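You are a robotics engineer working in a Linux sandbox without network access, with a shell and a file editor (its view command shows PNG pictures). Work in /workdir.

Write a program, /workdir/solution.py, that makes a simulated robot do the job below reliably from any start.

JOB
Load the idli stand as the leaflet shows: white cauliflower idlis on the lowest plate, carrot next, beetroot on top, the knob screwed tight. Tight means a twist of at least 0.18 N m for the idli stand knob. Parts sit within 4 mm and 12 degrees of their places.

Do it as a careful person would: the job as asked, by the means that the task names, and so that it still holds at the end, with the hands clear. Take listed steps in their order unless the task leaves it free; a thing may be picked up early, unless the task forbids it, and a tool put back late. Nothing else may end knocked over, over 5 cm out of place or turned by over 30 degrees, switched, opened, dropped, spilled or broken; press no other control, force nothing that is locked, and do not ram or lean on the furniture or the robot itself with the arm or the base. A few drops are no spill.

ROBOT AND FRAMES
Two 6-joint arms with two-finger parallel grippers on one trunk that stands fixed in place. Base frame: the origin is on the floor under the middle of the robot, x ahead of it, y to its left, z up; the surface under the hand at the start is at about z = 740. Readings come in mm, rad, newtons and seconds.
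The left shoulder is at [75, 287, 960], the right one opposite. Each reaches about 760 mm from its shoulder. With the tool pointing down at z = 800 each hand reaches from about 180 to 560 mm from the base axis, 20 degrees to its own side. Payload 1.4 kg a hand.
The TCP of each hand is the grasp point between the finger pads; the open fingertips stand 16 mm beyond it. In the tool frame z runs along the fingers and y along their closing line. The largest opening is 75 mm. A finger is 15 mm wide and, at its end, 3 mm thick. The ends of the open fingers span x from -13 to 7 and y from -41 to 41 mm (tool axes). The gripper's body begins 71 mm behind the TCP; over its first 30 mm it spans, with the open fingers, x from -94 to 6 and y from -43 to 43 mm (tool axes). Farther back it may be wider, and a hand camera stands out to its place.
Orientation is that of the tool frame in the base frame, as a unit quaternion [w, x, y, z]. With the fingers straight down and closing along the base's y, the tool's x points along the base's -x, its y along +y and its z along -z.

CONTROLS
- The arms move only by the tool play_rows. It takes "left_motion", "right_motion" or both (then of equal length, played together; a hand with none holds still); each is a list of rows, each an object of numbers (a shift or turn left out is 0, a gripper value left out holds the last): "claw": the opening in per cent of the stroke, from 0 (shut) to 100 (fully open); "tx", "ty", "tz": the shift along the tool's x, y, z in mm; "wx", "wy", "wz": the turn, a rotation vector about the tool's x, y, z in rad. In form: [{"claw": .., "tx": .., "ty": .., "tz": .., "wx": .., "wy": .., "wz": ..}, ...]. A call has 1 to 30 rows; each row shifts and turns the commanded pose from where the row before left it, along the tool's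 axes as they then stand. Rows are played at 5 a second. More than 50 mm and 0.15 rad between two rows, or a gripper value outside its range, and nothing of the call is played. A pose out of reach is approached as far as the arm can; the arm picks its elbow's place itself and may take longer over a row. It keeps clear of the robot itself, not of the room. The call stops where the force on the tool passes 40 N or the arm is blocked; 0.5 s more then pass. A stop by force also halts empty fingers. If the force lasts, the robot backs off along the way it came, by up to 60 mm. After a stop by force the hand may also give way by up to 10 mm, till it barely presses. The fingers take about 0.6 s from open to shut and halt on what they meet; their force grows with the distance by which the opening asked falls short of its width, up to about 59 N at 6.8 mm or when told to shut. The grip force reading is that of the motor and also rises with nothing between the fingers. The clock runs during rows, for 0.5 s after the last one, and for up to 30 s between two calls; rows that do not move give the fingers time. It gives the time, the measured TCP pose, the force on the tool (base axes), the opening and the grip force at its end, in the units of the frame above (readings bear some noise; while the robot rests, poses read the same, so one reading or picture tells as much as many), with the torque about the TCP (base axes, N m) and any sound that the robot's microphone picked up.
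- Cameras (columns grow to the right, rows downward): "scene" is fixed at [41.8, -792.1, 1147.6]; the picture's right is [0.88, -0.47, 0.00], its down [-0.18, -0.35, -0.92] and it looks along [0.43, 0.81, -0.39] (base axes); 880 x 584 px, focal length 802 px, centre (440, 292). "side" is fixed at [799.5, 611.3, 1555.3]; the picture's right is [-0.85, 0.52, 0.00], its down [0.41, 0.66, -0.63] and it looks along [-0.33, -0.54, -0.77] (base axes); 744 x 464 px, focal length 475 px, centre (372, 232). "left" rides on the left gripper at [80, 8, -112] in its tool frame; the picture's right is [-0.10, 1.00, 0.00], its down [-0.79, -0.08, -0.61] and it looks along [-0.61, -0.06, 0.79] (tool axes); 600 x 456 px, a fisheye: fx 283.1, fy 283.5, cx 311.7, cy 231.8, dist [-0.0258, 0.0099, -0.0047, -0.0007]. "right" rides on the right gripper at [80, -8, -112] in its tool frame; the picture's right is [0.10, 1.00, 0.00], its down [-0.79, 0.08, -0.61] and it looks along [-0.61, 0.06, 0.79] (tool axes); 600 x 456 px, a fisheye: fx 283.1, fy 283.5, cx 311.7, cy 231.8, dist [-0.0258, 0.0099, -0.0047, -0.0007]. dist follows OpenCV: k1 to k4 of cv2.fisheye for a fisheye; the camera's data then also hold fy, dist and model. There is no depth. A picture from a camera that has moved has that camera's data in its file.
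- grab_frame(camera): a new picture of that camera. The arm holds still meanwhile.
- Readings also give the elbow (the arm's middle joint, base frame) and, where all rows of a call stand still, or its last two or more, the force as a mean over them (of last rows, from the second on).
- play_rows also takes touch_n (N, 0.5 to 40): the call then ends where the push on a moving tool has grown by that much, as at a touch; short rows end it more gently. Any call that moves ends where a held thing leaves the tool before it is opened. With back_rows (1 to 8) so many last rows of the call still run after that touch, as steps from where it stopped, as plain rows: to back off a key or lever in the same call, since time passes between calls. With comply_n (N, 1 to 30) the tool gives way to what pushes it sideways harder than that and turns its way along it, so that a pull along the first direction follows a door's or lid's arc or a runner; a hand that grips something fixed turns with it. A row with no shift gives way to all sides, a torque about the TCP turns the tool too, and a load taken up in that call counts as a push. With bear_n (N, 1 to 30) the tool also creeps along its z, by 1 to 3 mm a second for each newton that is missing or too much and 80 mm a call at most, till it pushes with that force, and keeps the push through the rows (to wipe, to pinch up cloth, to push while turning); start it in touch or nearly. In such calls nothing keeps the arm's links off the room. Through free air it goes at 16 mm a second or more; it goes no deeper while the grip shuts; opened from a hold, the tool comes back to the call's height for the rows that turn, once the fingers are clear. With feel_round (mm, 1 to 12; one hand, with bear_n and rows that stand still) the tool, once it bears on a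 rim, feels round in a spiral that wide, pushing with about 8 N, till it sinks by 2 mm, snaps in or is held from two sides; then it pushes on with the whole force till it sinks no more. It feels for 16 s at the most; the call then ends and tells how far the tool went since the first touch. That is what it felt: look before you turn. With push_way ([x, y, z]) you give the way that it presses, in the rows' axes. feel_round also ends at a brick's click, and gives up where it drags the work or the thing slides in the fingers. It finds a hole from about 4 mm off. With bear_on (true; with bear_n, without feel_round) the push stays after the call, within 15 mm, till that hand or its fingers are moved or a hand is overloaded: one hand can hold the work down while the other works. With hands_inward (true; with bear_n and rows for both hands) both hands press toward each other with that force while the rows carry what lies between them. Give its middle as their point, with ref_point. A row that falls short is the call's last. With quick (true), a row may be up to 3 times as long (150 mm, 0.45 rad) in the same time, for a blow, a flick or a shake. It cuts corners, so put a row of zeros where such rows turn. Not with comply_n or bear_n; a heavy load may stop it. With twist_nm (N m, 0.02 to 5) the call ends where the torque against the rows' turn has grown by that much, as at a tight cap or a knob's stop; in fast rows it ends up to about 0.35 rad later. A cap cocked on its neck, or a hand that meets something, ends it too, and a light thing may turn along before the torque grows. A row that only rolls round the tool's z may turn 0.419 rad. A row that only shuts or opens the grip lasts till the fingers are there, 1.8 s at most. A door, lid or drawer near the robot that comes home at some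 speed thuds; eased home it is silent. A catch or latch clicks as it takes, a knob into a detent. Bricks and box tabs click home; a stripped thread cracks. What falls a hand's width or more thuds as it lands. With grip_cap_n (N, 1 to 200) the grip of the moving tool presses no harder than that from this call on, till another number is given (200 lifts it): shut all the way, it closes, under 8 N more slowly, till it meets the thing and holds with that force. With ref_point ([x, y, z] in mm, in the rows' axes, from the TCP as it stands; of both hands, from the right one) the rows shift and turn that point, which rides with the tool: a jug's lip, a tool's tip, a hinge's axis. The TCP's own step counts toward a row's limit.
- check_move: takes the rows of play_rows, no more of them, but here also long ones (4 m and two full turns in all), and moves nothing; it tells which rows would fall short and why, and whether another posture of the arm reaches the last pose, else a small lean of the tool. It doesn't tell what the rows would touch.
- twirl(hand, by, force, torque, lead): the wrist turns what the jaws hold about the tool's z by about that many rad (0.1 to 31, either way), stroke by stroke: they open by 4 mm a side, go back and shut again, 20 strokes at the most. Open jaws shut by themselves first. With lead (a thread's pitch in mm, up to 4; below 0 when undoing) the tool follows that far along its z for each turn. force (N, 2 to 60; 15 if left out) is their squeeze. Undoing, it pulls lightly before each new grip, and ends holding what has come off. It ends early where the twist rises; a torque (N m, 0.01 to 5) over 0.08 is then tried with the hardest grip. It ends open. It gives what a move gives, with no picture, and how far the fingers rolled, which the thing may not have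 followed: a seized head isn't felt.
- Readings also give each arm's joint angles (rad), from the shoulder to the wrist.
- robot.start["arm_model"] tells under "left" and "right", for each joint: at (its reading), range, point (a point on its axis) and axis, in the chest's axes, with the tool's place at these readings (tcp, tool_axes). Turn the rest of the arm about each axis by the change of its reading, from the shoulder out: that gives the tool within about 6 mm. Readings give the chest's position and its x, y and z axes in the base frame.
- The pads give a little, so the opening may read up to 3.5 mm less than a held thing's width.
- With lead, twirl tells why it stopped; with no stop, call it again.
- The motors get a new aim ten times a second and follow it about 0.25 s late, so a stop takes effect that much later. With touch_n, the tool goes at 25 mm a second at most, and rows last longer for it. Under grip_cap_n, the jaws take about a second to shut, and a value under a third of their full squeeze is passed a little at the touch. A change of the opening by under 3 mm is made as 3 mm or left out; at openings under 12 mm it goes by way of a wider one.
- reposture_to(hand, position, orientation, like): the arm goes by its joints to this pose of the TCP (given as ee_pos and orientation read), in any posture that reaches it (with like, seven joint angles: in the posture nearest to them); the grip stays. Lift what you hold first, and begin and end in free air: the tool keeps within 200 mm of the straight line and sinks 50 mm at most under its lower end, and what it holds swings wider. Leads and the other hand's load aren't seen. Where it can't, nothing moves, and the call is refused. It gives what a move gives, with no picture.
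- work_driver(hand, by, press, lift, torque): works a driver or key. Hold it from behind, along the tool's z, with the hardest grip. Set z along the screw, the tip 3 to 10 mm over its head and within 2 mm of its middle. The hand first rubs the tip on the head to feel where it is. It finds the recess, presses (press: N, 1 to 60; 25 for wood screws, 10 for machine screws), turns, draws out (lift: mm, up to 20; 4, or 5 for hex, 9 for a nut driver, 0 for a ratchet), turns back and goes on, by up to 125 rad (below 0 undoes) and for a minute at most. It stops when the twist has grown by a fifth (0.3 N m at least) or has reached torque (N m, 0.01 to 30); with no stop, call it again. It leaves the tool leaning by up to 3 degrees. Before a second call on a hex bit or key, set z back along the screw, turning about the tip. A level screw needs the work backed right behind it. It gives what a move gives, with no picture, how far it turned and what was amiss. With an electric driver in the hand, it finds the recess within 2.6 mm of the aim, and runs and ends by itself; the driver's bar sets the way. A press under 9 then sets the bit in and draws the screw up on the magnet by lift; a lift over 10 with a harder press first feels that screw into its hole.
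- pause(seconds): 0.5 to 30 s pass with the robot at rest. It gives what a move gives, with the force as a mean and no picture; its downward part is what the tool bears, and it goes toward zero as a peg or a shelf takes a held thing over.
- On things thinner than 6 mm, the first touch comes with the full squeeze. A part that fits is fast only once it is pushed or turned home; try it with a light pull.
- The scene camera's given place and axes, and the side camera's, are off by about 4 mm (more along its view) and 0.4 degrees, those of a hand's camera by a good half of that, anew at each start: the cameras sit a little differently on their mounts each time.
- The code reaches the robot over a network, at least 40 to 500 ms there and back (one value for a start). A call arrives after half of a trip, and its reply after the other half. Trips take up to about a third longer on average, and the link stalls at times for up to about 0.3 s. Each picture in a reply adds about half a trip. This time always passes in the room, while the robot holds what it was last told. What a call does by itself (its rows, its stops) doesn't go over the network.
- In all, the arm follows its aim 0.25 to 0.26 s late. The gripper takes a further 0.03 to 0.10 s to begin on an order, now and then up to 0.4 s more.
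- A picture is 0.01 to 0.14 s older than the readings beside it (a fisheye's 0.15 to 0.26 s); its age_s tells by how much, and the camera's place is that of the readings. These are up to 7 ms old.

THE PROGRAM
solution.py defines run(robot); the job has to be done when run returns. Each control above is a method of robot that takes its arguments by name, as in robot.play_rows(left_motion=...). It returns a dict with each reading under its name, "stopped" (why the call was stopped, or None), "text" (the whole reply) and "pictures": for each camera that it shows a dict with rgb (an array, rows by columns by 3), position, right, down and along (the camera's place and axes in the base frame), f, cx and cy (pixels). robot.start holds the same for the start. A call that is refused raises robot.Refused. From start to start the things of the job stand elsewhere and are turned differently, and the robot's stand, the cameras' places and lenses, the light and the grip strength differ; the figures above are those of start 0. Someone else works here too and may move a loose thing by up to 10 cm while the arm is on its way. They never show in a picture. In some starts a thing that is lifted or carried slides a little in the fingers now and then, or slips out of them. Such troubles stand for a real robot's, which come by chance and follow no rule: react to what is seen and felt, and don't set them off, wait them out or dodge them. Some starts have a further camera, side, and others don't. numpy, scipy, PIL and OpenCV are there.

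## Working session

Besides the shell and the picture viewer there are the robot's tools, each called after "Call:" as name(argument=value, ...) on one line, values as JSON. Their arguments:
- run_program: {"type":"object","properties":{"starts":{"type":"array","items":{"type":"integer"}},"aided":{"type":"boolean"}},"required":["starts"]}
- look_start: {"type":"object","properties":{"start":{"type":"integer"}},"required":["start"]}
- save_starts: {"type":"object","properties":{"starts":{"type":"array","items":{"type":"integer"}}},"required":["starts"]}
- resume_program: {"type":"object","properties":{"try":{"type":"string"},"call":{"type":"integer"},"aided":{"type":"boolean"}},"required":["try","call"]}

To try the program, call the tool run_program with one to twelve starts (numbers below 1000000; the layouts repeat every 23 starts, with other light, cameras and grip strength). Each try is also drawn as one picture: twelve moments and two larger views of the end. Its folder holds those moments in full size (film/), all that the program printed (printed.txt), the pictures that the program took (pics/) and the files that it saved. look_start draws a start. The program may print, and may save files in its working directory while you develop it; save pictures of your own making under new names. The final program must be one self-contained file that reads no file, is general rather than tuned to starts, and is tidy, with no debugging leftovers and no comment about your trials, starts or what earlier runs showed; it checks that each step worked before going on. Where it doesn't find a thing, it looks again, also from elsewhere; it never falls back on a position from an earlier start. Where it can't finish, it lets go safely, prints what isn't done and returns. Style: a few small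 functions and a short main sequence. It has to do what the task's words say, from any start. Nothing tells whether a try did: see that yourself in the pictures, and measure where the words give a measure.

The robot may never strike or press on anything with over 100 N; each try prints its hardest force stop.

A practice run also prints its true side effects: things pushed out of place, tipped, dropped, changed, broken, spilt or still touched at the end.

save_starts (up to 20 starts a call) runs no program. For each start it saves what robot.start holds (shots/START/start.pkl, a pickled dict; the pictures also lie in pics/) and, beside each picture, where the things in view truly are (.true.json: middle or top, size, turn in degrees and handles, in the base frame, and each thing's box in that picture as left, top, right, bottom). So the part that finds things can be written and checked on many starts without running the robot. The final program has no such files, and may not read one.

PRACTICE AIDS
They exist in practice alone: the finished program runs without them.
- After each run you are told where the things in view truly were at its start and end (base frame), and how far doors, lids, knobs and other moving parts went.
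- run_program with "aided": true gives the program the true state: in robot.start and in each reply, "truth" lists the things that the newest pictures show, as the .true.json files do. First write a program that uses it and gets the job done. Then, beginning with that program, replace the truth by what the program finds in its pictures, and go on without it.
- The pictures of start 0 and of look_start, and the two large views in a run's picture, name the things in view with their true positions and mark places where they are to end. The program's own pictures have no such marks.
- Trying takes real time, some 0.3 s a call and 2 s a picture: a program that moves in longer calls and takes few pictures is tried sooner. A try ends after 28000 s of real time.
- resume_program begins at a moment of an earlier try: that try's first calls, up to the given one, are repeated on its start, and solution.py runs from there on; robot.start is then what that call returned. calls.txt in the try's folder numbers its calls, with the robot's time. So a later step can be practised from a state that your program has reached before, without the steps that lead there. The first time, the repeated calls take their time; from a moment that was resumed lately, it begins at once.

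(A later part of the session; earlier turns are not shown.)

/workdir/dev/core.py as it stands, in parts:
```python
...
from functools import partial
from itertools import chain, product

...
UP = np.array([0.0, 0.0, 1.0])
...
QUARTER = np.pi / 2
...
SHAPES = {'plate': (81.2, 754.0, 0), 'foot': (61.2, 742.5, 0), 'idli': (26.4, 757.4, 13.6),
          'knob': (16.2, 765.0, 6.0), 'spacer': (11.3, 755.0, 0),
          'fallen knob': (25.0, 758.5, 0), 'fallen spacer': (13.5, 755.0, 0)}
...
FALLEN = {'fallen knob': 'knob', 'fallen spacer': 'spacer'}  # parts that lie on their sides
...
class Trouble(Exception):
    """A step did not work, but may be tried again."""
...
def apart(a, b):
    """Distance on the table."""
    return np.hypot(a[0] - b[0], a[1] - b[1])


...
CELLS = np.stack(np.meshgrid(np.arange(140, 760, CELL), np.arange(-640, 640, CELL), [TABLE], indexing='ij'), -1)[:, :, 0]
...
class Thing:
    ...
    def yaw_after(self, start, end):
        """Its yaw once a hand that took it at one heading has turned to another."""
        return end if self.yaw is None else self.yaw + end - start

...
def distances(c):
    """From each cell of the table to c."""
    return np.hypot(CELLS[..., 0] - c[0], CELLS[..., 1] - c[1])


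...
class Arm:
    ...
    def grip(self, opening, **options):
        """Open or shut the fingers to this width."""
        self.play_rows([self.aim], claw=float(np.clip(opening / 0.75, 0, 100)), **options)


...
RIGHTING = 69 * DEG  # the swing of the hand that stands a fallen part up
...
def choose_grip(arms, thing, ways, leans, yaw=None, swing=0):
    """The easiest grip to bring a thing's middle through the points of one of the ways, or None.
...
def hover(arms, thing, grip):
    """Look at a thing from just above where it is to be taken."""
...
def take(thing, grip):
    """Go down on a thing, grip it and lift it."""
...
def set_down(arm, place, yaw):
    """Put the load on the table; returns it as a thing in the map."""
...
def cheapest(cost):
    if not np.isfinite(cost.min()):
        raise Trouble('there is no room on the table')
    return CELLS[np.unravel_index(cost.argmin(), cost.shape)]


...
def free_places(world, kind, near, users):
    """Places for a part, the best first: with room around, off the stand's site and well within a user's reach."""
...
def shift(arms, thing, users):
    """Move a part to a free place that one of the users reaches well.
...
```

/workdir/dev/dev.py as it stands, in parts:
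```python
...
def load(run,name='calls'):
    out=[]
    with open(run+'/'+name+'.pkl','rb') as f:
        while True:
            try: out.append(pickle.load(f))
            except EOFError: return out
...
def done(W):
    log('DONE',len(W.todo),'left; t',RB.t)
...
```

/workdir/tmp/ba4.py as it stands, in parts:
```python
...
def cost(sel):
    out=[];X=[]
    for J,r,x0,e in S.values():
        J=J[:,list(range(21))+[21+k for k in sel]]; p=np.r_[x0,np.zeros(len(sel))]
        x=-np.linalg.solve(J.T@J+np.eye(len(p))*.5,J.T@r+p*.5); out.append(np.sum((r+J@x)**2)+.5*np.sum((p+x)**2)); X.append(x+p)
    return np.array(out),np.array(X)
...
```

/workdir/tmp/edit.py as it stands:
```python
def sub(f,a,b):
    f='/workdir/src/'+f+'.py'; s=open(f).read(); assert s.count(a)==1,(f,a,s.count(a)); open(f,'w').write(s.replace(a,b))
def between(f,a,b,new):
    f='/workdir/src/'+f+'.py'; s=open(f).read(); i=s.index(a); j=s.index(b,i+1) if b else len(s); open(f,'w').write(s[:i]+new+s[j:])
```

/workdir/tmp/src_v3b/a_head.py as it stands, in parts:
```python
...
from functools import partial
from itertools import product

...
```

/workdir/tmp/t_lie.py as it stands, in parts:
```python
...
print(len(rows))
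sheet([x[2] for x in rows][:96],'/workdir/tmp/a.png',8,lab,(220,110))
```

```bash
cd /workdir && cat src/f_plan.py src/f_seek.py src/g_hold.py
```

```text
# ---------------------------------------------------------------- keeping clear

PARKED = np.array([280, 420, 980.0])  # the left hand's place of rest
SHELF = 165.0, 900.0  # front and top of what the arms stand on


def hand_balls(gap):
    """Balls (x, y, z, radius) that cover the hand, in the tool's axes from the pads."""
    def row(a, b, n):
        return np.linspace(a, b, n)
    finger = np.concatenate([row([7, 0, 16, 0], [7, 0, -58, 0], 12), row([7, 3, 16, 0], [7, 7, -5, 0], 3),
                             row([7, 7, -5, 0], [7, 29, -50, 0], 5), row([-5, 0, 16, 0], [-45, 0, -35, 0], 8),
                             row([-5, 3, 16, 0], [-45, 20, -35, 0], 6), row([-55, 10, -50, 9], [-85, 12, -58, 9], 4)])
    finger[:, 1] += gap / 2
    rails = [[x, y, -68, 10] for x in np.linspace(-84, -3, 8) for y in np.linspace(-33, 33, 7)]
    motor = [*row([-44, 0, -100, 31], [-44, 0, -190, 33], 6), [-82, 0, -95, 16]]
    camera = [*row([-10, 0, -122, 7], [70, 0, -122, 9], 10), [86, 0, -121, 21]]
    return np.concatenate([finger, finger * [1, -1, 1, 1], rails, motor, camera]) - [*PAD, 0]


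def obstacles(arm, but=None):
    """Upright cylinders (x, y, radius, top, bottom) around the other arm and the things in the map."""
    world, other, found = arm.world, -arm.side, []
    for t in {*world.things, world.stand} - {but, None}:
        if t.kind == 'plate':
            found += [[*t.c[:2], 81, t.c[2] - 7], [*t.c[:2], 12, t.c[2] + 14]]
        else:
            found.append([*t.c[:2], SHAPES[t.kind][0], t.c[2] + TOPS[t.kind] - SHAPES[t.kind][1]])
        if t.kind == 'foot' or t is world.stand:
            found += [[*t.c[:2], 6.5, ROD_TOP], [*t.c[:2], 17 if world.seat > ROD_TOP else 12, world.seat]]
    found += [[*world.cup(i)[:2], 27, world.cup(i)[2] + 11] for i in world.filled]
    return np.array([[*shoulder(other)[:2], 80, 1300, 0], [PARKED[0], PARKED[1] * other, 110, 1300, PARKED[2] - 40],
                     *([*cylinder, 0] for cylinder in found)])


def clearance(arm, q, balls, cylinders):
    """How near the hand, its load and the forearm come to the table, the things and what lies beyond them."""
    p, R = arm.pose(q)
    read, _, joints = forward(arm.side, q)
    outward = rot(2, -arm.side * q[0]) @ rot(1, q[1:4].sum()) @ [-1, 0, 0]  # where the wrist's motor stands out
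    links = np.r_[joints[3] + np.outer([0, 40, 72], outward), np.linspace(joints[2], joints[1], 5)] + p - R @ PAD - read
    c, radius = np.r_[p + balls[:, :3] @ R.T, links], np.r_[balls[:, 3], np.full(len(links), 44)]
    beside = np.hypot(c[:, :1] - cylinders[:, 0], c[:, 1:2] - cylinders[:, 1]) - cylinders[:, 2]
    above = np.maximum(c[:, 2:] - cylinders[:, 3], cylinders[:, 4] - c[:, 2:])
    things = np.where((beside > 0) & (above > 0), np.hypot(beside, above), np.maximum(beside, above)).min(1)
    shelf = np.maximum(c[:, 0] - SHELF[0], c[:, 2] - SHELF[1])
    beyond = (arm.world.extent - c @ OUTWARD.T).min(1) + 0.4 * (c[:, 2] - TABLE)
    table = c[:, 2] - TABLE + 12 * (radius == 0)  # the fingers and the load may come right down to it
    return (np.min([things, shelf, beyond, table], 0) - radius).min()


def awkwardness(arm, points, R, balls, cylinders):
    """A cost of having the pads at these points: infinite where the arm cannot or would touch something."""
    qs = [arm.solve(point, R) for point in points]
    slack = min(map(leeway, qs))
    if slack < 0.06:
        return np.inf
    clear = min(clearance(arm, q, balls, cylinders) for q in qs)
    return np.inf if clear < 2 else 0.3 / min(slack, 0.4) + 20 / min(clear, 25)


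def within_reach(arm, p, R):
    """Readings for the pose, or for the nearest one toward the arm's comfortable range."""
    outward = (p - shoulder(arm.side)) * [1, 1, 0]
    outward *= 1 - 330 / np.linalg.norm(outward)
    qs = [arm.solve(p - share * outward, R) for share in np.linspace(0, 1, 11)]
    return limited(next((q for q in qs if leeway(q) > -0.15 and q[2] > LOW[2]), qs[-1]))


def climb(arm, p, R, height, step=45.0):
    """Readings from p straight up to the height, as well as the arm can."""
    heights = np.linspace(p[2], height, int((height - p[2]) / step) + 2)[1:] if height > p[2] + 8 else []
    return [within_reach(arm, np.r_[p[:2], z], R) for z in heights]


def travel(arm, p, R):
    """Go to a pose by the lowest way that keeps clear of everything."""
    goal, cylinders, balls = arm.solve(p, R), obstacles(arm), hand_balls(arm.gap)
    if leeway(goal) < 0:
        raise Trouble('a place is out of reach')
    if arm.held:
        balls = np.r_[balls, np.pad(arm.held.hull(), ((0, 0), (0, 1)))]
    ends = [(arm.pose(q)[0], clearance(arm, q, balls, cylinders) - 3) for q in (arm.q, goal)]

    def is_clear(q, margin):
        needed = min(clear + 0.1 * np.linalg.norm(arm.pose(q)[0] - end) for end, clear in ends)
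        return clearance(arm, q, balls, cylinders) > min(needed, margin)
    for margin, height in product((25, 8), (0, 850, 900, 965, 1000, 1050)):
        way = [arm.q, *climb(arm, *arm.pose(), height), *climb(arm, p, R, height)[::-1], goal]
        steps = np.concatenate([np.linspace(a, b, int(abs(b - a).max() / 0.04) + 2)[1:] for a, b in zip(way, way[1:])])
        if all(is_clear(q, margin) for q in steps):
            dev.log('  travel', arm.name, p, 'margin', margin, 'height', height, 'ends', [e[1] for e in ends])  #dev
            return arm.follow(way[1:], 35 if arm.held else 45)
    raise Trouble('there is no clear way for the hand')


def park(arms, but=None):
    """Take the arms out of the way."""
    for arm in arms:
        place = PARKED * [1, arm.side, 1]
        if arm is not but and np.linalg.norm(arm.pose()[0] - place) > 30:
            travel(arm, place, tool(np.pi, -0.15))
            arm.jump(arm.q)


# ---------------------------------------------------------------- finding the parts

# Places of the left hand from which the table is looked over: x, y, z, heading and lean in degrees.
OUTLOOKS = [(350, 40, 970, 170, -12), (350, 120, 965, -115, 12), (400, 250, 950, -100, 20), (380, 300, 970, 180, -10),
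            (470, 110, 965, 165, -25), (490, 330, 930, 180, -20), (330, 340, 890, 100, 20), (300, 380, 890, -100, 20)]
FAR_OUTLOOKS = [(530, 400, 900, 180, -25), (480, 450, 900, 120, 0), (550, 250, 940, 180, -30), (520, 300, 900, -120, 0),
                (540, 100, 960, 130, -20), (400, 480, 900, 180, 0), (260, 160, 960, 100, 0)]


def look_from(arm, outlook):
    """Take a picture from one of the outlooks, mirrored for the right hand, if the hand gets there."""
    x, y, z, heading, lean = outlook
    q = within_reach(arm, np.array([x, y * arm.side, z], float), tool(heading * arm.side * DEG, lean * DEG))
    if clearance(arm, q, hand_balls(arm.gap), obstacles(arm)) > 15:
        with suppress(Trouble):
            travel(arm, *arm.pose(q))
        arm.look()


def nearest_outlooks(arm):
    return sorted(OUTLOOKS + FAR_OUTLOOKS, key=partial(apart, arm.pose()[0] * [1, arm.side, 1]))


def shows(arm, thing):
    """Whether a thing shows where the map has it, from here or from elsewhere."""
    arm.look()
    for outlook in nearest_outlooks(arm)[:3]:
        if not thing.in_view and thing in arm.world.things:
            look_from(arm, outlook)
    return thing.in_view


def survey(arms):
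    """Look the table over with both hands, which also shows the errors of their readings."""
    for arm in arms:
        arm.jump(arm.solve(PARKED * [1, arm.side, 1], tool(np.pi, -0.15)))
    for arm in arms:
        park(arms, arm)
        for outlook in OUTLOOKS:
            look_from(arm, outlook)


def search(arms):
    """Look from place after place, beginning where a hand is, until no part is missing."""
    world = arms[0].world
    for arm in sorted(arms, key=lambda a: -apart(a.pose()[0], PARKED * [1, a.side, 1])):
        for outlook in nearest_outlooks(arm):
            if not world.missing():
                return
            dev.log(' missing', dict(world.missing()))  #dev
            park(arms, arm)
            look_from(arm, outlook)
            if any(t.sightings == 1 and t.in_view and t.name in world.missing() for t in world.things):
                look_from(arm, np.add(outlook, (-15, 15, 10, 0, 0)))


# ---------------------------------------------------------------- taking and setting down

# How each kind is handled: height of the pads, height of the approach above that, opening to come with,
# least and greatest width when held, squeeze (N), weight (N).
Handling = namedtuple('Handling', 'height hover opening least most squeeze weight')
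HANDLING = {'spacer': Handling(751.5, 55, 40, 19, 23.5, 200, 0.3), 'plate': Handling(764.5, 55, 42, 19, 23.5, 200, 1.5),
            'idli': Handling(759.5, 55, 64, 45, 55, 4, 0.3), 'knob': Handling(764, 55, 50, 29, 36, 200, 0.3),
            'foot': Handling(865, 70, 40, 6, 8.6, 200, 4.4)}
HANDLING.update({'fallen spacer': HANDLING['spacer'], 'fallen knob': HANDLING['knob']._replace(height=757.5)})
HEADINGS = np.arange(36) * 10 * DEG
RIGHTING = 69 * DEG  # the swing of the hand that stands a fallen part up
# end: the heading at the goal; swing: how the lean changes on the way there; way: which goal
Grip = namedtuple('Grip', 'arm heading lean end swing way')


class Load:
    """What a hand holds: its middle c, from the pads, and its axes, both in the tool's axes."""

    def __init__(self, grip, thing):
        p, R = grip.arm.pose()
        R, yaw = R @ rot(1, grip.swing), thing.yaw_after(grip.heading, grip.heading)
        self.name, self.kind = (FALLEN[thing.kind],) * 2 if grip.swing else (thing.name, thing.kind)
        self.width, self.origin = grip.arm.gap, thing.c
        self.c, self.axes = (thing.c - p) @ R * [1, 0, 1], R.T @ rot(2, yaw)

    def hull(self):
        """Points around the load."""
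        radius, height, _ = SHAPES[self.kind]
        rims = [(radius + 3) * ring(16) + UP * (z - height) for z in (TABLE, min(TOPS[self.kind], height + 14))]
        return self.c + np.concatenate(rims) @ self.axes.T

    def pose_for(self, c, yaw):
        """The hand's pose that has the load level at c."""
        R = rot(2, yaw) @ self.axes.T
        return c - R @ self.c, R

    def measure(self, view, p, R):
        """See how a spacer or a plate now sits in the fingers of a hand at this pose."""
        c, axes = p + R @ self.c, R @ self.axes
        if self.kind == 'spacer':
            shift, score = view.locate([c + radius * ring(40) @ axes.T for radius in (11.1, 6.9)], 6)
            dev.log('   held', shift @ R, score)  #dev
            self.c = self.c + (score > 0.55) * shift @ R * [1, 0, 1]
        elif self.kind == 'plate':
            ahead, across = np.cross(R[:, 1], UP), R[:, 1]
            guesses = grid([8, 10, 0.3, 0.3], (9, 7, 13, 15)) @ block_diag([ahead, UP], [across, UP])
            if plate := view.plate(c, axes, guesses, np.array([3, 3, 3, 0.05, 0.05, 0.05])):
                dev.log('   held', (plate.c - c) @ R, turn_of(plate.axes @ axes.T) @ R / DEG)  #dev
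                self.c, self.axes = (plate.c - p) @ R, R.T @ plate.axes


def grip_points(thing, c):
    """Where the pads hold the thing when its middle is at c, and where they hover above that."""
    how = HANDLING[thing.kind]
    p = c + UP * (how.height - SHAPES[thing.kind][1])
    return p, p + how.hover * UP


def costs(arm, thing, points, lean):
    """The awkwardness of having the pads at these points with the thing, for each heading."""
    balls, cylinders = hand_balls(HANDLING[thing.kind].opening), obstacles(arm, thing)
    return np.array([awkwardness(arm, points, tool(heading, lean), balls, cylinders) for heading in HEADINGS])


def choose_grip(arms, thing, ways, leans, yaw=None, swing=0):
    """The easiest grip to bring a thing's middle through the points of one of the ways, or None.

    There the thing is to have the yaw, if one is given, but for turns that make no difference."""
    start, end = np.meshgrid(HEADINGS, HEADINGS, indexing='ij')
    penalty = 0.1 * abs(wrap(start - end)) + sum(10 * (QUARTER / 2 - abs(wrap(start - h, QUARTER))) for h in thing.failed_headings)
    if yaw is not None:
        penalty[abs(wrap(thing.yaw_after(start, end) - yaw, np.pi if thing.kind in FALLEN else QUARTER)) > 5.01 * DEG] = np.inf
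    if thing.kind in FALLEN:  # take it across its axis; a knob has to swing head up
        period = 2 * np.pi if swing and thing.kind == 'fallen knob' else np.pi
        penalty[abs(wrap(start - thing.yaw - np.pi * (swing < 0), period)) > 5.01 * DEG] = np.inf
    best, least = None, np.inf
    for (rank, lean), arm in product(enumerate(np.array(leans) * DEG), arms):
        taking = penalty + 0.3 * rank + costs(arm, thing, grip_points(thing, thing.c), lean)[:, None]
        for way, goals in enumerate(ways):
            if taking.min() + 1.5 < least:
                total = taking + costs(arm, thing, [grip_points(thing, c)[0] for c in goals], lean + swing)
                if total.min() < least:
                    best, least = Grip(arm, start.flat[total.argmin()], lean, end.flat[total.argmin()], swing, way), total.min()
    dev.log(' grip', thing.name, thing.c, best and (best.arm.name, np.array(best[1:5]) / DEG, best.way), least)  #dev
    return best


def hover(arms, thing, grip):
    """Look at a thing from just above where it is to be taken."""
    arm, was = grip.arm, thing.c
    park(arms, arm)
    arm.grip(HANDLING[thing.kind].opening)
    travel(arm, grip_points(thing, thing.c)[1], tool(grip.heading, grip.lean))
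    arm.look()
    there = thing in arm.world.things if thing.kind in FALLEN else thing.in_view  # fallen ones show only from above
    if not there or (thing.kind == 'plate' and thing.yaw is None):
        thing.doubt(grip.heading)
        raise Trouble(f'the {thing.kind} does not show where it was')
    if apart(thing.c, was) > 8:
        raise Trouble(f'the {thing.kind} is not where it was')


def take(thing, grip):
    """Go down on a thing, grip it and lift it."""
    arm, how, R = grip.arm, HANDLING[thing.kind], tool(grip.heading, grip.lean)
    p, above = grip_points(thing, thing.c)
    arm.line(p, R)
    if arm.pose()[0][2] > p[2] + 9:
        thing.doubt(grip.heading)
        raise Trouble(f'something keeps the hand from the {thing.kind}')
    arm.settle(p, R, 1.5)
    arm.grip(0, grip_cap_n=how.squeeze)
    dev.log(' gripped', thing.name, arm.gap, arm.pose()[0] - p)  #dev
    if not how.least <= arm.gap <= how.most:
        thing.doubt(grip.heading)
        arm.world.loosen(thing, 3)
        raise Trouble(f'the fingers did not close squarely on the {thing.kind}')
    arm.held, arm.weight = Load(grip, thing), how.weight
    arm.world.things.remove(thing)
    arm.line(above, R)
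    arm.look()


def let_go(arm):
    """Take the strain off the arm, open the fingers and draw back."""
    arm.held, arm.weight = None, 0.0
    arm.follow([arm.q])
    arm.grip(max(arm.gap + 11, 40))
    with suppress(Trouble):
        rise(arm)


def rise(arm):
    """Go straight up from the table or the stand, and off the rod if the hand is at it."""
    world, (p, R) = arm.world, arm.pose()
    top = min(p[2] + 50, ROD_TOP + 25)
    if any(apart(t.c, p) < 25 for t in [world.stand, *world.loose('foot')] if t):
        top = max(ROD_TOP, world.seat) + (45 if arm.held else 25)
    arm.follow([arm.q, *climb(arm, p, R, top, 25)], 38)


def set_down(arm, place, yaw):
    """Put the load on the table; returns it as a thing in the map."""
    load, world = arm.held, arm.world
    c = np.r_[place[:2], SHAPES[load.kind][1]]
    travel(arm, *load.pose_for(c + 55 * UP, yaw))
    arm.look()
    if any(apart(t.c, c) < SHAPES[t.kind][0] + SHAPES[load.kind][0] for t in world.loose(*PARTS, *FALLEN)):
        raise Trouble(f'something lies where the {load.kind} was to go')
    p, R = load.pose_for(c, yaw)
    arm.line(p + 12 * UP, R)
    arm.line(p + UP, R)
    dev.log(' set down', load.name, arm.pose()[0] - p, turn_of(arm.pose()[1] @ R.T) / DEG)  #dev
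    p, R = arm.pose()
    thing = world.add(load.name, np.r_[(p + R @ load.c)[:2], c[2]], (4, 4, 0.5))
    thing.sightings = 1
    let_go(arm)
    if not shows(arm, thing):
        raise Trouble(f'the {load.kind} is not where it was put')
    return thing


# ---------------------------------------------------------------- room on the table

def short(value, least):
    return np.maximum(least - value, 0)


def cheapest(cost):
    if not np.isfinite(cost.min()):
        raise Trouble('there is no room on the table')
    return CELLS[np.unravel_index(cost.argmin(), cost.shape)]


def upright_reach(arm):
    """How far from its shoulder the arm can turn the upright hand over the rod."""
    def slack(r):
        return leeway(arm.solve(shoulder(arm.side) * [1, 1, 0] + [0.7 * r, -0.7 * r * arm.side, ROD_TOP + 25], tool(np.pi - arm.side * np.pi / 4)))
    return next((r for r in range(420, 300, -5) if slack(r) > 0.1), 300)


def knob_arm(arms):
    return max(arms, key=lambda arm: upright_reach(arm) - apart(shoulder(arm.side), arm.world.site))


def choose_site(arms):
    """A place for the stand that both hands reach well, one of them upright."""
    world, reach = arms[0].world, [distances(shoulder(arm.side)) for arm in arms]
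    cost = 3 * np.min([short(upright_reach(arm), r) for arm, r in zip(arms, reach)], 0) + short(460, np.max(reach, 0))
    cost += np.where(world.room() < 68, np.inf, short(CELLS[..., 0], 310))
    for t in world.loose('plate', *COLOURS):
        cost += 0.3 * short(distances(t.c), 185) + np.where(distances(t.c) < 71 + SHAPES[t.kind][0], np.inf, 0)
    for t in world.loose('spacer', 'knob'):
        cost += 8 * (distances(t.c) < 140)
    return cheapest(cost)


def free_places(world, kind, near, users):
    """Places for a part, the best first: with room around, off the stand's site and well within a user's reach."""
    radius, height, _ = SHAPES[kind]
    reach = np.min([distances(shoulder(arm.side)) for arm in users], 0)
    others = [distances(t.c) - SHAPES[t.kind][0] for t in world.things]
    room, away = np.min([world.room(), *others], 0) - radius, distances(world.site) - radius
    inside = (world.extent - CELLS @ OUTWARD.T).min(-1) - radius
    cost = 4 * short(room, 34) + 3 * short(away, 155) + 2 * short(440, reach) + short(reach, 250)
    cost += short(CELLS[..., 0], 280) + 3 * short(inside, 90) + 0.05 * distances(near)
    cost[(room < 12) | (away < 90) | (inside < 25)] = np.inf
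    for _ in range(8):
        c = np.r_[cheapest(cost)[:2], height]
        cost[distances(c) < 70] = np.inf
        yield c


def shift(arms, thing, users):
    """Move a part to a free place that one of the users reaches well.

    A fallen part is stood up on the way, or else laid crosswise, from where that can be done."""
    plans = [((0, -15, -30, -40, -48, -55), QUARTER if thing.kind in FALLEN else None, 0)]
    if thing.kind in FALLEN:
        plans[:0] = [((25, 18, 33), None, -RIGHTING), ((-37, -45, -30), None, RIGHTING)]
    places = list(free_places(thing.world, thing.kind, thing.c, users))
    for plan, c in product(plans, places):
        if grip := choose_grip(arms, thing, [[c, c + 55 * UP]], *plan):
            hover(arms, thing, grip)
            take(thing, grip)
            return set_down(grip.arm, c, thing.yaw_after(grip.heading, grip.end))
    raise Trouble(f'the {thing.kind} is out of reach')


def put_away(arm):
    """Put the load back where it came from, or else on a free place."""
    world, load = arm.world, arm.held
    balls, cylinders = np.r_[hand_balls(arm.gap), np.pad(load.hull(), ((0, 0), (0, 1)))], obstacles(arm)
    rise(arm)
    for c in chain([load.origin], free_places(world, load.kind, load.origin, [arm])):
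        poses = [load.pose_for(np.r_[c[:2], SHAPES[load.kind][1]], yaw) for yaw in HEADINGS]
        cost = [awkwardness(arm, [p, p + 55 * UP], R, balls, cylinders) for p, R in poses]
        if np.isfinite(min(cost)):
            return set_down(arm, c, HEADINGS[np.argmin(cost)])
    raise Trouble(f'there is no place to put the {load.kind}')


def clear_site(arms):
    """Move the small parts off the stand's site."""
    world = arms[0].world
    for thing in world.loose('spacer', 'knob'):
        if thing in world.things and apart(thing.c, world.site) < 135:
            shift(arms, thing, [knob_arm(arms)] if thing.kind == 'knob' else arms)


def fetch(arms, users, name, ways, leans, yaw=None):
    """Have one of the users take a part so that it can go one of the ways; returns the grip and the part's yaw there.

    Of the idlis the farthest goes first, while most cups are free. A part that lies awkwardly is moved."""
    world = arms[0].world
    for _ in range(4):
        things = world.loose(name)
        if not things:
            raise Trouble(f'there is no {name} to be seen')
        if name in COLOURS:
            things.sort(key=lambda t: -min(apart(t.c, shoulder(arm.side)) for arm in users))
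        for thing in things:
            if grip := choose_grip(users, thing, ways, leans, yaw):
                hover(arms, thing, grip)
                end = thing.yaw_after(grip.heading, grip.end)
                askew = 0 if yaw is None else wrap(yaw - end, QUARTER)
                if abs(askew) > 8 * DEG:
                    break
                take(thing, grip)
                return grip, end + askew
        else:
            shift(arms, things[0], users)
    raise Trouble(f'no {name} can be brought to the stand')
```

```bash
cd /workdir && cat src/h_job.py; cat dev/build.py dev/dev.py dev/fake.py dev/lg.sh tmp/edit.py
```

```text
# ---------------------------------------------------------------- the steps

def place_stand(arms, name):
    """Carry the stand to where both hands reach it. Gripping its square rod tells how that is turned."""
    world = arms[0].world
    if world.site is None:
        world.site = choose_site(arms)
    dev.log('site', world.site, [(apart(world.site, shoulder(a.side)), upright_reach(a)) for a in arms])  #dev
    clear_site(arms)
    if not world.loose(name):
        raise Trouble('the stand is not to be seen')
    stand = world.loose(name)[0]
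    c = np.r_[world.site[:2], stand.c[2]]
    grip = choose_grip(arms, stand, [[c, c + 70 * UP]], (-35, -45, -55, -25), bearing(c, shoulder(-1)))
    if not grip:
        raise Trouble('the stand is out of reach')
    hover(arms, stand, grip)
    take(stand, grip)
    world.stand = set_down(grip.arm, c, grip.end)
    world.stand.yaw = grip.end


def on_rod(world, kind, z):
    """The middle of a part on the rod's line whose underside is at z."""
    return np.r_[world.stand.c[:2], z + SHAPES[kind][1] - TABLE]


def lower(arm, z, yaw, aside=0):
    """Move the load along the rod until its underside is at z; tells how far above that it stays."""
    p, R = arm.held.pose_for(on_rod(arm.world, arm.held.kind, z) + aside, yaw)
    arm.line(p, R)
    dev.log(' lower', z, arm.pose()[0] - p, arm.gap)  #dev
    return arm.pose()[0][2] - p[2]


def find_stud(arm, yaw, depth):
    """Set the load's hole on the stud, trying around if need be, until it goes down by depth."""
    world, load = arm.world, arm.held
    travel(arm, *load.pose_for(on_rod(world, load.kind, ROD_TOP + 22), yaw))
    arm.look()
    for aside in np.r_[np.zeros((2, 3)), 2.5 * ring(6), 5 * ring(8)]:
        lower(arm, ROD_TOP + 7, yaw, aside)
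        arm.look()
        arm.settle(*load.pose_for(on_rod(world, load.kind, ROD_TOP + 7) + aside, yaw), 0.7, 2.5)
        if lower(arm, ROD_TOP - 13, yaw, aside) < 13 - depth:
            return
        world.loosen(world.stand, 0.5)
    raise Trouble(f'the {load.kind} does not go onto the rod')


def slide_down(arm, z, yaw):
    """Turn the load until it passes from the stud onto the square of the rod, and lower it to z."""
    for wiggle in np.array([0, 8, -8, 20, -20, 35, -35]) * DEG:
        if lower(arm, max(ROD_TOP - 32, z), yaw + wiggle) < 6:
            return lower(arm, z, yaw + wiggle)
        lower(arm, ROD_TOP - 10, yaw + wiggle)
    raise Trouble(f'the {arm.held.kind} does not pass onto the square of the rod')


def thread_on(arms, name, yaw=None):
    """Put a spacer or a plate over the rod and lower it onto the stack; returns the arm that did it."""
    world = arms[0].world
    lowest = max(world.seat, 790 - (HANDLING[name].height - TABLE))  # any lower, the rod meets the hand's camera
    way = [on_rod(world, name, z) for z in (ROD_TOP + 22, lowest)]
    grip, yaw = fetch(arms, arms, name, [way], (20, 25, 15, 5, -10, -25), yaw)
    find_stud(grip.arm, yaw, 7)
    try:
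        slide_down(grip.arm, lowest, yaw)
    except Trouble:
        if grip.arm.held:  # what slips here runs down the rod by itself
            raise
    let_go(grip.arm)
    world.loosen(world.stand, 1.5)
    world.seat += STACKED[name]
    return grip.arm


def add_spacer(arms, name):
    thread_on(arms, name).look()


def add_plate(arms, name):
    """Thread a plate on and see that it lies on the stack; from then on it stands for the stand."""
    world = arms[0].world
    clear_site(arms)
    arm = thread_on(arms, name, world.stand.yaw)
    plate = world.add(name, on_rod(world, name, world.seat - STACKED[name]), (2, 2, 3))
    world.things = [t for t in world.things if t is not world.stand]
    plate.yaw, world.stand, world.filled = world.stand.yaw, plate, []
    if not shows(arm, plate):
        raise Stuck('a plate does not lie on the stack')
    dev.log(' plate at', plate.c, plate.yaw / DEG % 90)  #dev


def off_cup(arm, name, cup):
    """How far an idli lies from the middle of its cup, judged by the plate's holes in the same picture."""
    world, view = arm.world, arm.look()
    c, plate = world.cup(cup), view.level_plate(world.stand.c, 3)
    if plate:
        c = min(plate.c + CUPS @ plate.axes.T, key=partial(apart, c))
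    shift, score = view.locate([view.outline('idli', c)], 12)
    dev.log(' in cup', shift, score, bool(plate), view.colour(c + shift + 8 * UP))  #dev
    if view.colour(c + shift + 8 * UP) not in (name, None) and score < 0.5:
        raise Trouble('the idli did not stay in its cup')
    return shift * (score > 0.5)


def serve(arms, name):
    """Put an idli into an empty cup of the top plate, and set it right if it does not sit in the middle."""
    world = arms[0].world
    empty = [cup for cup in range(4) if cup not in world.filled]
    ways = [[c + 3 * UP, c + 35 * UP, np.r_[c[:2], ROD_TOP + 20]] for c in map(world.cup, empty)]
    grip, yaw = fetch(arms, arms, name, ways, (0, -10, 10, -20, -30, -40))
    arm, cup, origin = grip.arm, empty[grip.way], grip.arm.held.origin
    for limit in (3, 3, 3.5, 4, np.inf):
        travel(arm, *arm.held.pose_for(world.cup(cup) + 35 * UP, yaw))
        arm.look()
        p, R = arm.held.pose_for(world.cup(cup), yaw)
        arm.line(p + 5 * UP, R)
        arm.settle(p + 3 * UP, R)
        let_go(arm)
        shift = off_cup(arm, name, cup)
        if np.linalg.norm(shift) < limit:
            return world.filled.append(cup)
        arm.grip(HANDLING['idli'].opening)
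        take(world.add(name, world.cup(cup) + shift + UP), grip._replace(heading=grip.end))
        arm.held.origin = origin


def over_knob(arm):
    """Where the pads hold the knob on the stud, and the heading from which they can give it half a turn."""
    c = arm.world.stand.c
    return np.r_[c[:2], KNOB_HEIGHT], bearing(c, shoulder(arm.side)) + QUARTER


def wind(arm, start, end, press):
    """Turn the upright hand about the rod from one heading to another while it presses down (N)."""
    arm.weight, p = -press, over_knob(arm)[0]
    headings = np.linspace(start, end, int(abs(end - start) / 0.125) + 2)[1:]
    arm.follow([arm.solve(p, tool(heading)) for heading in headings], 15 if press > 5 else 40)


def grip_knob(arm, heading):
    """Open the fingers, turn the hand back from the heading and grip the knob anew."""
    how, (p, first) = HANDLING['knob'], over_knob(arm)
    wind(arm, heading, heading, 0)
    arm.grip(how.opening)
    wind(arm, heading, first, 0)
    arm.settle(p, tool(first))
    arm.grip(0, grip_cap_n=how.squeeze)
    if not how.least <= arm.gap <= how.most:
        raise Trouble('the fingers did not close on the knob')


def start_knob(arms, name):
    """Set the knob on the stud and turn it until a light pull no longer lifts it."""
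    world, arm = arms[0].world, knob_arm(arms)
    fetch(arms, [arm], name, [[on_rod(world, name, z) for z in (ROD_TOP + 22, world.seat)]], (0,))
    first = over_knob(arm)[1]
    find_stud(arm, first, 4)
    for _ in range(4):
        wind(arm, first, first - np.pi, 3)
        arm.weight = 0.0
        if lower(arm, ROD_TOP + 6, first - np.pi) < -7:
            world.seat += STACKED[name]
            return let_go(arm)
        grip_knob(arm, first - np.pi)
    raise Trouble('the knob does not take on its thread')


def tighten(arms, _):
    """Screw the knob down, half a turn to each grip. Once the stand turns along, press down to hold it."""
    world, arm = arms[0].world, knob_arm(arms)
    p, first = over_knob(arm)
    park(arms, arm)
    arm.grip(HANDLING['knob'].opening)
    travel(arm, p + 35 * UP, tool(first))
    arm.look()
    heading, press, idle = first, 2, [0.06]
    for _ in range(24):
        grip_knob(arm, heading)
        heading = first
        wind(arm, heading, heading, press)
        while heading > first - np.pi + 0.01:
            step, yaw = min((45 if press < 5 else 10) * DEG, heading - first + np.pi), world.stand.yaw
            wind(arm, heading, heading - step, press)
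            world.loosen(world.stand, 0.5)
            arm.look()
            heading, twist, spun = heading - step, arm.twist - np.median(idle), yaw - world.stand.yaw
            dev.log(' wind', (heading - first) / DEG, 'press', press, 'twist', arm.twist, twist, 'spun', spun / DEG, arm.gap, arm.pose()[0] - over_knob(arm)[0])  #dev
            if press > 5 and twist > (0.25 if press > 25 else 0.33):
                return let_go(arm)
            if abs(spun) > 4 * DEG or (press < 5 and twist > 0.2):
                press = 20 if press < 5 else 28
                wind(arm, heading, heading, press)
            elif press < 5:
                idle.append(arm.twist)
    raise Trouble('the knob does not come tight')


STEPS = {'foot': place_stand, 'spacer': add_spacer, 'plate': add_plate, **dict.fromkeys(COLOURS, serve),
         'knob': start_knob, 'tightening': tighten}


def free_hands(arms):
    """Put back what a hand still holds, and draw an empty hand back from its work."""
    for arm in arms:
        if arm.held:
            put_away(arm)
        elif arm.pose()[0][2] < ROD_TOP + 20:
            let_go(arm)
            arm.look()


def do_step(arms, name):
    """Do one step of the leaflet; after trouble, put things in order and begin it again."""
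    for attempt in range(10):
        try:
            if attempt:
                free_hands(arms)
            if attempt or name == PARTS[0]:
                search(arms)
            for _ in range(3):
                for thing in arms[0].world.loose(*FALLEN)[:1]:
                    shift(arms, thing, [knob_arm(arms)] if thing.kind == 'fallen knob' else arms)
            return STEPS[name](arms, name)
        except Trouble as trouble:
            print(f'{name}: {trouble}')
            dev.log('TROUBLE', name, trouble); dev.truth()  #dev
    raise Stuck(f'the step "{name}" did not work')


def run(robot):
    robot = dev.Tape(robot)  #dev
    world = World()
    arms = [Arm(robot, name, world) for name in ('left', 'right')]
    try:
        survey(arms)
        dev.keep(arms)  #dev
        while world.todo:
            do_step(arms, world.todo[0])
            world.todo.pop(0)
            dev.done(world)  #dev
    except (Stuck, Trouble, robot.Refused) as trouble:
        print(f'Stopped: {trouble}. Not done: {", ".join(world.todo)}')
        dev.log('GIVEN UP', trouble)  #dev
    for tidy in (free_hands, park):
        with suppress(Trouble, robot.Refused):
            tidy(arms)
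import glob,re,sys
def build(): return ''.join(open(f).read() for f in sorted(glob.glob('/workdir/src/[a-z]_*.py')))
if __name__=='__main__':
    s=build(); d=s.replace('import cv2\n','import cv2\nimport dev\n',1); open('/workdir/dev/core.py','w').write(d)
    if sys.argv[1:2]==['dev']:
        if len(sys.argv)>2: d=d.replace('dev.Tape(robot)',f'dev.Tape(robot,"/workdir/runs/{sys.argv[2]}",{sys.argv[3]})')
        open('/workdir/solution.py','w').write("import os,sys; os.environ['OMP_NUM_THREADS']=os.environ['OPENBLAS_NUM_THREADS']='1'; sys.path.insert(0,'/workdir/dev')\n"+d)
    if sys.argv[1:2]==['final']:
        open('/workdir/solution.py','w').write(''.join(l for l in s.splitlines(True) if not l.rstrip().endswith('#dev')))
import pickle,os,time,json,traceback,numpy as np,cv2
np.set_printoptions(precision=1,suppress=True,linewidth=220)
F=None; G=None; RB=None; SHOW=None
def fmt(a):
    if isinstance(a,(float,np.floating)): return '%.2f'%a
    if isinstance(a,(list,tuple)): return '['+' '.join(map(fmt,a))+']'
    return str(a)
def log(*a):
    s=f'{RB.n if RB else 0:4d} '+' '.join(map(fmt,a))
    if F: F.write(s+'\n'); F.flush()
    else: print(s)
def looked(arm,v):
    W=arm.world
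    log('  look',W.looks,arm.name,arm.pose()[0],''.join(t.kind[0] if t.sightings>1 else t.kind[0].upper() for t,s in v.pairs),len(W.things),'local',W.x[arm.slot[6:12]]*1e3)
    if SHOW: SHOW(arm,v)
    if G:
        pickle.dump(dict(n=RB.n-1,arm=arm.name,t=v.t,R=v.R,gap=arm.gap,mount=arm.camera_on_hand(W.x[arm.slot]),hull=arm.held.hull() if arm.held else None,pose=arm.pose(),q=arm.q,e=W.x[:54],play=arm.play,weight=arm.weight,hand=arm.mount,raw=[(s.name,s.kind,(s.c-s.t)@s.R,s.R.T@s.cov@s.R,s.quality,s.seen) for s in getattr(v,'raw',[])],
            things=[(t.name,t.kind,t.c,t.last_seen==W.looks,t.sightings) for t in W.things],stand=W.stand and W.stand.c,yaw=W.stand and W.stand.yaw,site=W.site,extent=W.extent),G); G.flush()
def draw(v,W):
    m=v.lens['rgb'].copy()
    for t in W.things:
        if np.hypot(*(t.c-v.t)[:2])>3*(v.t[2]-740): continue
        cv2.polylines(m,[np.int32(v.project(v.outline(t.kind,t.c))*16)],True,(255,0,0) if t.last_seen==W.looks else (0,0,255),1,cv2.LINE_AA,4)
    return m
def light(r):
    r=dict(r)
    if 'pictures' in r: r['pictures']={c:dict(p,rgb=cv2.imencode('.png',p['rgb'])[1]) for c,p in r['pictures'].items()}
    return r
def load(run,name='calls'):
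    out=[]
    with open(run+'/'+name+'.pkl','rb') as f:
        while True:
            try: out.append(pickle.load(f))
            except EOFError: return out
class End(BaseException): pass
class Tape:
    """Logs the robot's calls; can first replay the calls of an earlier run."""
    def __init__(s,robot,replay=None,upto=10**9,write=True):
        global F,G,RB; RB=s
        s.robot,s.n,s.old,s.upto,s.f=robot,0,load(replay) if replay else [],upto,None
        s.Refused=robot.Refused if robot else type('Refused',(Exception,),{})
        if write: F=open('log.txt','w'); s.f=open('calls.pkl','wb'); G=open('looks.pkl','wb')
        s.start=s.next('start',{})
    def next(s,name,kw):
        if s.n<len(s.old) and s.n<=s.upto:
            e=s.old[s.n]
            if e['name']!=name: raise End(f'replay diverged at {s.n}: {name} for {e["name"]}')
            r=dict(e['r'])
            if 'pictures' in r: r['pictures']={c:dict(p,rgb=cv2.imdecode(p['rgb'],1)) for c,p in r['pictures'].items()}
        elif s.robot is None: raise End('end of tape')
        else:
            r=s.robot.start if name=='start' else getattr(s.robot,name)(**kw)
            e=dict(name=name,kw=kw,r=light(r),dir=os.getcwd(),k=s.n)
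        if s.f: pickle.dump(e,s.f); s.f.flush()
        if r.get('stopped'): log('STOPPED',r['stopped'])
        ex=[l for l in r.get('text','').split('\n') if l and not l.startswith(('left_','right_','chest','t:')) and 'joints allow' not in l]
        if ex and name not in('start','grab_frame'): log('TEXT',name,ex)
        if r.get('truth'): s.truth=r['truth']['things'] if isinstance(r['truth'],dict) else r['truth']
        s.t=r.get('t',s.__dict__.get('t',0)); s.n+=1; return r
    def __getattr__(s,name):
        if name.startswith('_') or name=='truth': raise AttributeError(name)
        return lambda **kw:s.next(name,kw)
def things(): return getattr(RB,'__dict__',{}).get('truth') or []
def truth():
    if things(): log('TRUE',[(t['name'].replace('small ','').replace('idli','').strip()[:5],np.array(t['centre']),int(t['yaw']),int(t['tilt'])) for t in things()])
def done(W):
    log('DONE',len(W.todo),'left; t',RB.t)
def keep(arms):
    W=arms[0].world
    log('MAP',[(t.name,t.c[:2],t.sightings) for t in W.things],'missing',dict(W.missing()))
    if F: pickle.dump(dict(x=W.x,P=W.P,bare=W.bare,extent=W.extent,things=[(t.name,t.c,t.sightings) for t in W.things]),open('map.pkl','wb'))
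"""fake.py [-v] RUN...: plans the whole job on a saved map with a kinematic robot."""
import os; os.environ['OMP_NUM_THREADS']=os.environ['OPENBLAS_NUM_THREADS']='1'
import sys,pickle,time; sys.path.insert(0,'/workdir/dev')
import dev,core; from core import *
class Dummy:
    level_plate=lambda *a:None; locate=lambda *a:(np.zeros(3),1); colour=lambda *a:None; outline=lambda *a:None
class Fake:
    class Refused(Exception): pass
    def __init__(s,start):
        s.start=start; s.r={k:v for k,v in start.items() if k!='pictures'}; s.r['stopped']=None; s.cmd={}; s.n=0; s.rows=0; s.turns=0; s.worst=[]
    def put(s,name,p,R):
        arm=s.arms[name]; s.cmd[name]=p,R; q=np.delete(s.r[name+'_joint angles'],2); t=np.clip(inverse(arm.side,p,R),LOW,HIGH); t=t-arm.sag(t)*(arm.weight>0)
        q=t+np.clip(q-t,-FRICTION,FRICTION) if arm.weight>=0 else np.clip(t-arm.sag(t),LOW,HIGH); s.r[name+'_joint angles']=np.insert(q,2,0); return q
    def reposture_to(s,hand,position,orientation):
        s.n+=1; s.put(hand,np.array(position),Rotation.from_quat(np.roll(orientation,-1)).as_matrix()); return s.r
    def play_rows(s,**kw):
        s.n+=1; name='left' if 'left_motion' in kw else 'right'; arm=s.arms[name]; W=arm.world
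        for row in kw[name+'_motion']:
            p,R=s.cmd[name]; t=np.array([row[k] for k in('tx','ty','tz')]); w=np.array([row[k] for k in('wx','wy','wz')]); s.rows+=1
            assert np.linalg.norm(t)<50 and np.linalg.norm(w)<.15,(t,w)
            s.put(name,p+R@t,R@turn(w))
            if 'claw' in row:
                g=row['claw']*.75
                if g==0:
                    kind='knob' if W.todo[0]=='tightening' else min(W.things,key=lambda t:apart(t.c,arm.pose()[0])).kind
                    g=dict(knob=32,foot=8,idli=49,spacer=21,plate=21)[kind]; s.turns+=W.todo[0]=='tightening'
                s.r[name+'_finger_gap']=g
        s.r[name+'_wrist_torque']=[0,0,.5 if s.turns>2 else .05]
        return s.r
def play(run,verbose=False,seed=0):
    M=pickle.load(open(run+'/map.pkl','rb')); e=pickle.load(open(run+'/calls.pkl','rb')); rng=np.random.default_rng(seed)
    robot=Fake(e['r']); dev.RB=robot; robot.t=0; L=[]
    dev.log=lambda *a:(L.append(a),verbose and a[0].strip() not in('settle','lower','wind','gripped','in cup') and print(robot.n,*map(dev.fmt,a)))
    W=World(); arms=[Arm(robot,n,W) for n in('left','right')]; robot.arms={a.name:a for a in arms}
    W.x[:54]=M['x'][:54]; W.bare=M['bare']
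    for name,c,k in M['things']:
        t=W.add(name,c); t.sightings=k
        if k>2: W.extent=np.maximum(W.extent,OUTWARD@t.c+SHAPES[t.kind][0]+[25,90,90])
    def look(arm):
        W.looks+=1
        for t in W.things:
            t.last_seen=W.looks; t.sightings+=t.sightings==1 and apart(t.c,arm.pose()[0])<30
            if t.kind=='plate' and t.yaw is None and apart(t.c,arm.pose()[0])<50: t.yaw=rng.uniform(0,7)
        return Dummy()
    Arm.look=look
    if not hasattr(core,'lower0'): core.lower0=core.lower
    core.lower=lambda arm,z,*a:core.lower0(arm,z,*a)-12*(z==ROD_TOP+6)
    if not hasattr(core,'shift0'): core.shift0=core.shift
    core.shift=lambda arms,t,u:(L.append(('shift',t.name)),core.shift0(arms,t,u))[1]
    for a in arms: a.jump(a.solve(PARKED*[1,a.side,1],tool(np.pi,-.15)))
    t0=time.time(); end='ok'
    if W.missing(): print('missing',dict(W.missing())); W.todo=[n for n in W.todo]; 
    try:
        while W.todo:
            if W.todo[0] in W.missing() and not W.loose(W.todo[0]): raise Stuck('not in map')
            do_step(arms,W.todo[0]); W.todo.pop(0)
        park(arms)
    except (Stuck,Trouble) as x: end=f'FAIL {x} {len(W.todo)}'
    tr=[a for a in L if a[0]=='  travel']; gr=[a for a in L if a[0]==' grip']
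    print(run.split('/')[-1],end,'site',W.site[:2],[int(apart(W.site,shoulder(a.side))) for a in arms],'calls',robot.n,'rows',robot.rows,'cpu',int(time.time()-t0),'shifts',[a[1] for a in L if a[0]=='shift'],
          'tight ways',sum(a[4]==8 for a in tr),'worst grips',[(a[1],round(float(a[4]),1)) for a in sorted([a for a in gr if a[3]],key=lambda a:-a[4])[:3]],'none',sum(not a[3] for a in gr),flush=True)
    return W,L
if __name__=='__main__':
    for r in sys.argv[1:]:
        if r!='-v': play('/workdir/runs/'+r,'-v' in sys.argv)
#!/bin/bash
# lg.sh RUN a b [pattern to drop]
awk -v a=$2 -v b=$3 '$1>=a && $1<=b' /workdir/runs/$1/log.txt | grep -vE "${4:-settle|TRUE}" | sed 's/ local .*//' | cut -c1-${W:-190}
def sub(f,a,b):
    f='/workdir/src/'+f+'.py'; s=open(f).read(); assert s.count(a)==1,(f,a,s.count(a)); open(f,'w').write(s.replace(a,b))
def between(f,a,b,new):
    f='/workdir/src/'+f+'.py'; s=open(f).read(); i=s.index(a); j=s.index(b,i+1) if b else len(s); open(f,'w').write(s[:i]+new+s[j:])
```

```bash
cd /workdir && cp -r src tmp/src_v4 && cat > tmp/e1.py <<'EOF'
import sys; sys.path.insert(0,'/workdir/tmp')
from edit import *
sub('g_hold','''def cheapest(cost):
    if not np.isfinite(cost.min()):
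        raise Trouble('there is no room on the table')
    return CELLS[np.unravel_index(cost.argmin(), cost.shape)]
''','''def cheapest(cost):
    return CELLS[np.unravel_index(cost.argmin(), cost.shape)]
''')
sub('g_hold','''        cost += 8 * (distances(t.c) < 140)
    return cheapest(cost)
''','''        cost += 8 * (distances(t.c) < 140)
    if not np.isfinite(cost.min()):
        raise Trouble('there is no room for the stand')
    return cheapest(cost)
''')
sub('g_hold','def free_places(world, kind, near, users):','def free_places(world, kind, near, users):')
sub('g_hold','''    others = [distances(t.c) - SHAPES[t.kind][0] for t in world.things]
''','''    others = [distances(t.c) - SHAPES[t.kind][0] for t in world.things if apart(t.c, near) > 5]
''')
sub('g_hold','''    for _ in range(8):
        c = np.r_[cheapest(cost)[:2], height]
        cost[distances(c) < 70] = np.inf
        yield c
''','''    places = []
    while len(places) < 8 and np.isfinite(cost.min()):
        places.append(np.r_[cheapest(cost)[:2], height])
        cost[distances(places[-1]) < 70] = np.inf
    return places
''')
between('g_hold','def shift(','def put_away','''def shift(arms, thing, users):
    """Move a part to a free place that one of the users reaches well.

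    A plate is turned on the way. A fallen part is stood up, or else laid crosswise, from where that can be done."""
    leans = (0, -15, -30, -40, -48, -55)
    plans = [(leans, None if thing.yaw is None else thing.yaw + QUARTER / 2), (leans,)]
    if thing.kind in FALLEN:
        plans = [((25, 18, 33), None, -RIGHTING), ((-37, -45, -30), None, RIGHTING), (leans, QUARTER)]
    for plan, c in product(plans, free_places(thing.world, thing.kind, thing.c, users)):
        if grip := choose_grip(arms, thing, [[c, c + 55 * UP]], *plan):
            hover(arms, thing, grip)
            take(thing, grip)
            return set_down(grip.arm, c, thing.yaw_after(grip.heading, grip.end))
    raise Trouble(f'the {thing.kind} cannot be moved')


''')
sub('g_hold','''            if grip := choose_grip(users, thing, ways, leans, yaw):
''','''            if grip := choose_grip(users, thing, ways, leans, None if thing.yaw is None else yaw):
''')
sub('g_hold',"for c in chain([load.origin], free_places(world, load.kind, load.origin, [arm])):","for c in [load.origin, *free_places(world, load.kind, load.origin, [arm])]:")
sub('a_head','from itertools import chain, product','from itertools import product')
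EOF
python3 tmp/e1.py && python3 dev/build.py && grep -n chain src/*.py; ls runs | tail -40; (python3 dev/fake.py 014_start17 013_start5 014_start12 014_start13 014_start14 014_start15 014_start16 > tmp/o1 2>&1 &  python3 dev/fake.py 014_start18 014_start19 014_start20 014_start21 014_start22 014_start4 013_start0 > tmp/o2 2>&1; wait); cat tmp/o1 tmp/o2
```

```text
004_start0
004_start1
004_start2
005_start0
006_start0
007_start0
007_start20
008_start0
008_start1
009_start0
010_start0
011_start0
012_start0
013_start0
013_start1
013_start10
013_start11
013_start2
013_start3
013_start4
013_start5
013_start6
013_start7
013_start8
013_start9
014_start12
014_start13
014_start14
014_start15
014_start16
014_start17
014_start18
014_start19
014_start20
014_start21
014_start22
014_start4
015_start12
015_start16
015_start19
missing {'beetroot': 1}
014_start17 FAIL not in map 4 site [316. -80.] [458, 337] calls 304 rows 2062 cpu 19 shifts ['spacer', 'spacer', 'knob', 'spacer'] tight ways 5 worst grips [('spacer', 7.7), ('white', 7.1), ('spacer', 6.5)] none 0
knob: there is no clear way for the hand
knob: there is no clear way for the hand
knob: there is no clear way for the hand
knob: there is no clear way for the hand
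knob: there is no clear way for the hand
knob: there is no clear way for the hand
knob: there is no clear way for the hand
knob: there is no clear way for the hand
knob: there is no clear way for the hand
knob: there is no clear way for the hand
013_start5 FAIL the step "knob" did not work 2 site [356.  20.] [407, 435] calls 411 rows 2380 cpu 29 shifts ['spacer', 'spacer', 'spacer', 'knob', 'knob', 'knob', 'knob', 'knob', 'knob', 'knob', 'knob', 'knob', 'knob'] tight ways 5 worst grips [('knob', 9.1), ('white', 8.9), ('knob', 8.7)] none 30
missing {'white': 1, 'carrot': 1, 'beetroot': 1}
014_start12 FAIL not in map 16 site [312. -84.] [459, 331] calls 196 rows 1193 cpu 9 shifts ['knob', 'spacer', 'spacer', 'spacer', 'spacer'] tight ways 2 worst grips [('white', 6.8), ('white', 6.3), ('white', 5.5)] none 0
missing {'beetroot': 1}
014_start13 FAIL not in map 4 site [312. -20.] [407, 376] calls 284 rows 1923 cpu 17 shifts ['spacer', 'knob'] tight ways 6 worst grips [('white', 7.9), ('white', 7.9), ('carrot', 7.6)] none 0
014_start14 ok site [312. -32.] [416, 367] calls 357 rows 2236 cpu 20 shifts ['spacer', 'spacer', 'spacer', 'knob'] tight ways 5 worst grips [('plate', 8.5), ('white', 8.0), ('spacer', 7.2)] none 1
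missing {'plate': 1}
014_start15 FAIL not in map 8 site [324.  76.] [346, 459] calls 294 rows 1851 cpu 16 shifts ['spacer', 'knob', 'spacer', 'spacer'] tight ways 7 worst grips [('white', 8.9), ('white', 7.8), ('spacer', 7.3)] none 0
014_start16 ok site [312.  84.] [331, 459] calls 356 rows 2267 cpu 21 shifts ['spacer', 'knob', 'spacer', 'spacer'] tight ways 5 worst grips [('white', 8.8), ('white', 7.7), ('carrot', 7.1)] none 0
014_start18 ok site [312.  68.] [342, 446] calls 355 rows 2142 cpu 19 shifts ['spacer', 'spacer', 'spacer', 'knob'] tight ways 2 worst grips [('white', 9.2), ('white', 9.1), ('white', 9.0)] none 1
014_start19 ok site [312.  12.] [382, 401] calls 330 rows 2061 cpu 19 shifts ['spacer', 'spacer'] tight ways 5 worst grips [('spacer', 7.9), ('white', 7.6), ('spacer', 7.6)] none 0
missing {'carrot': 1, 'beetroot': 1}
014_start20 FAIL not in map 10 site [360. -48.] [459, 391] calls 233 rows 1471 cpu 12 shifts ['spacer', 'knob'] tight ways 3 worst grips [('spacer', 8.6), ('white', 7.5), ('white', 7.2)] none 1
014_start21 ok site [308.  88.] [326, 460] calls 361 rows 2321 cpu 23 shifts ['spacer', 'spacer', 'spacer', 'knob'] tight ways 5 worst grips [('white', 9.0), ('white', 8.1), ('carrot', 7.5)] none 1
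014_start22 ok site [312. -12.] [401, 382] calls 348 rows 2161 cpu 21 shifts ['spacer', 'spacer', 'spacer', 'knob'] tight ways 4 worst grips [('white', 7.9), ('white', 7.6), ('carrot', 7.0)] none 1
knob: there is no clear way for the hand
knob: there is no clear way for the hand
014_start4 ok site [360.  24.] [407, 441] calls 364 rows 2305 cpu 19 shifts ['spacer', 'spacer', 'spacer', 'knob'] tight ways 5 worst grips [('knob', 9.5), ('white', 8.8), ('spacer', 8.4)] none 5
013_start0 ok site [312.  32.] [367, 416] calls 353 rows 2186 cpu 20 shifts ['spacer', 'knob', 'spacer', 'spacer'] tight ways 3 worst grips [('white', 8.0), ('white', 7.7), ('carrot', 7.0)] none 0
```

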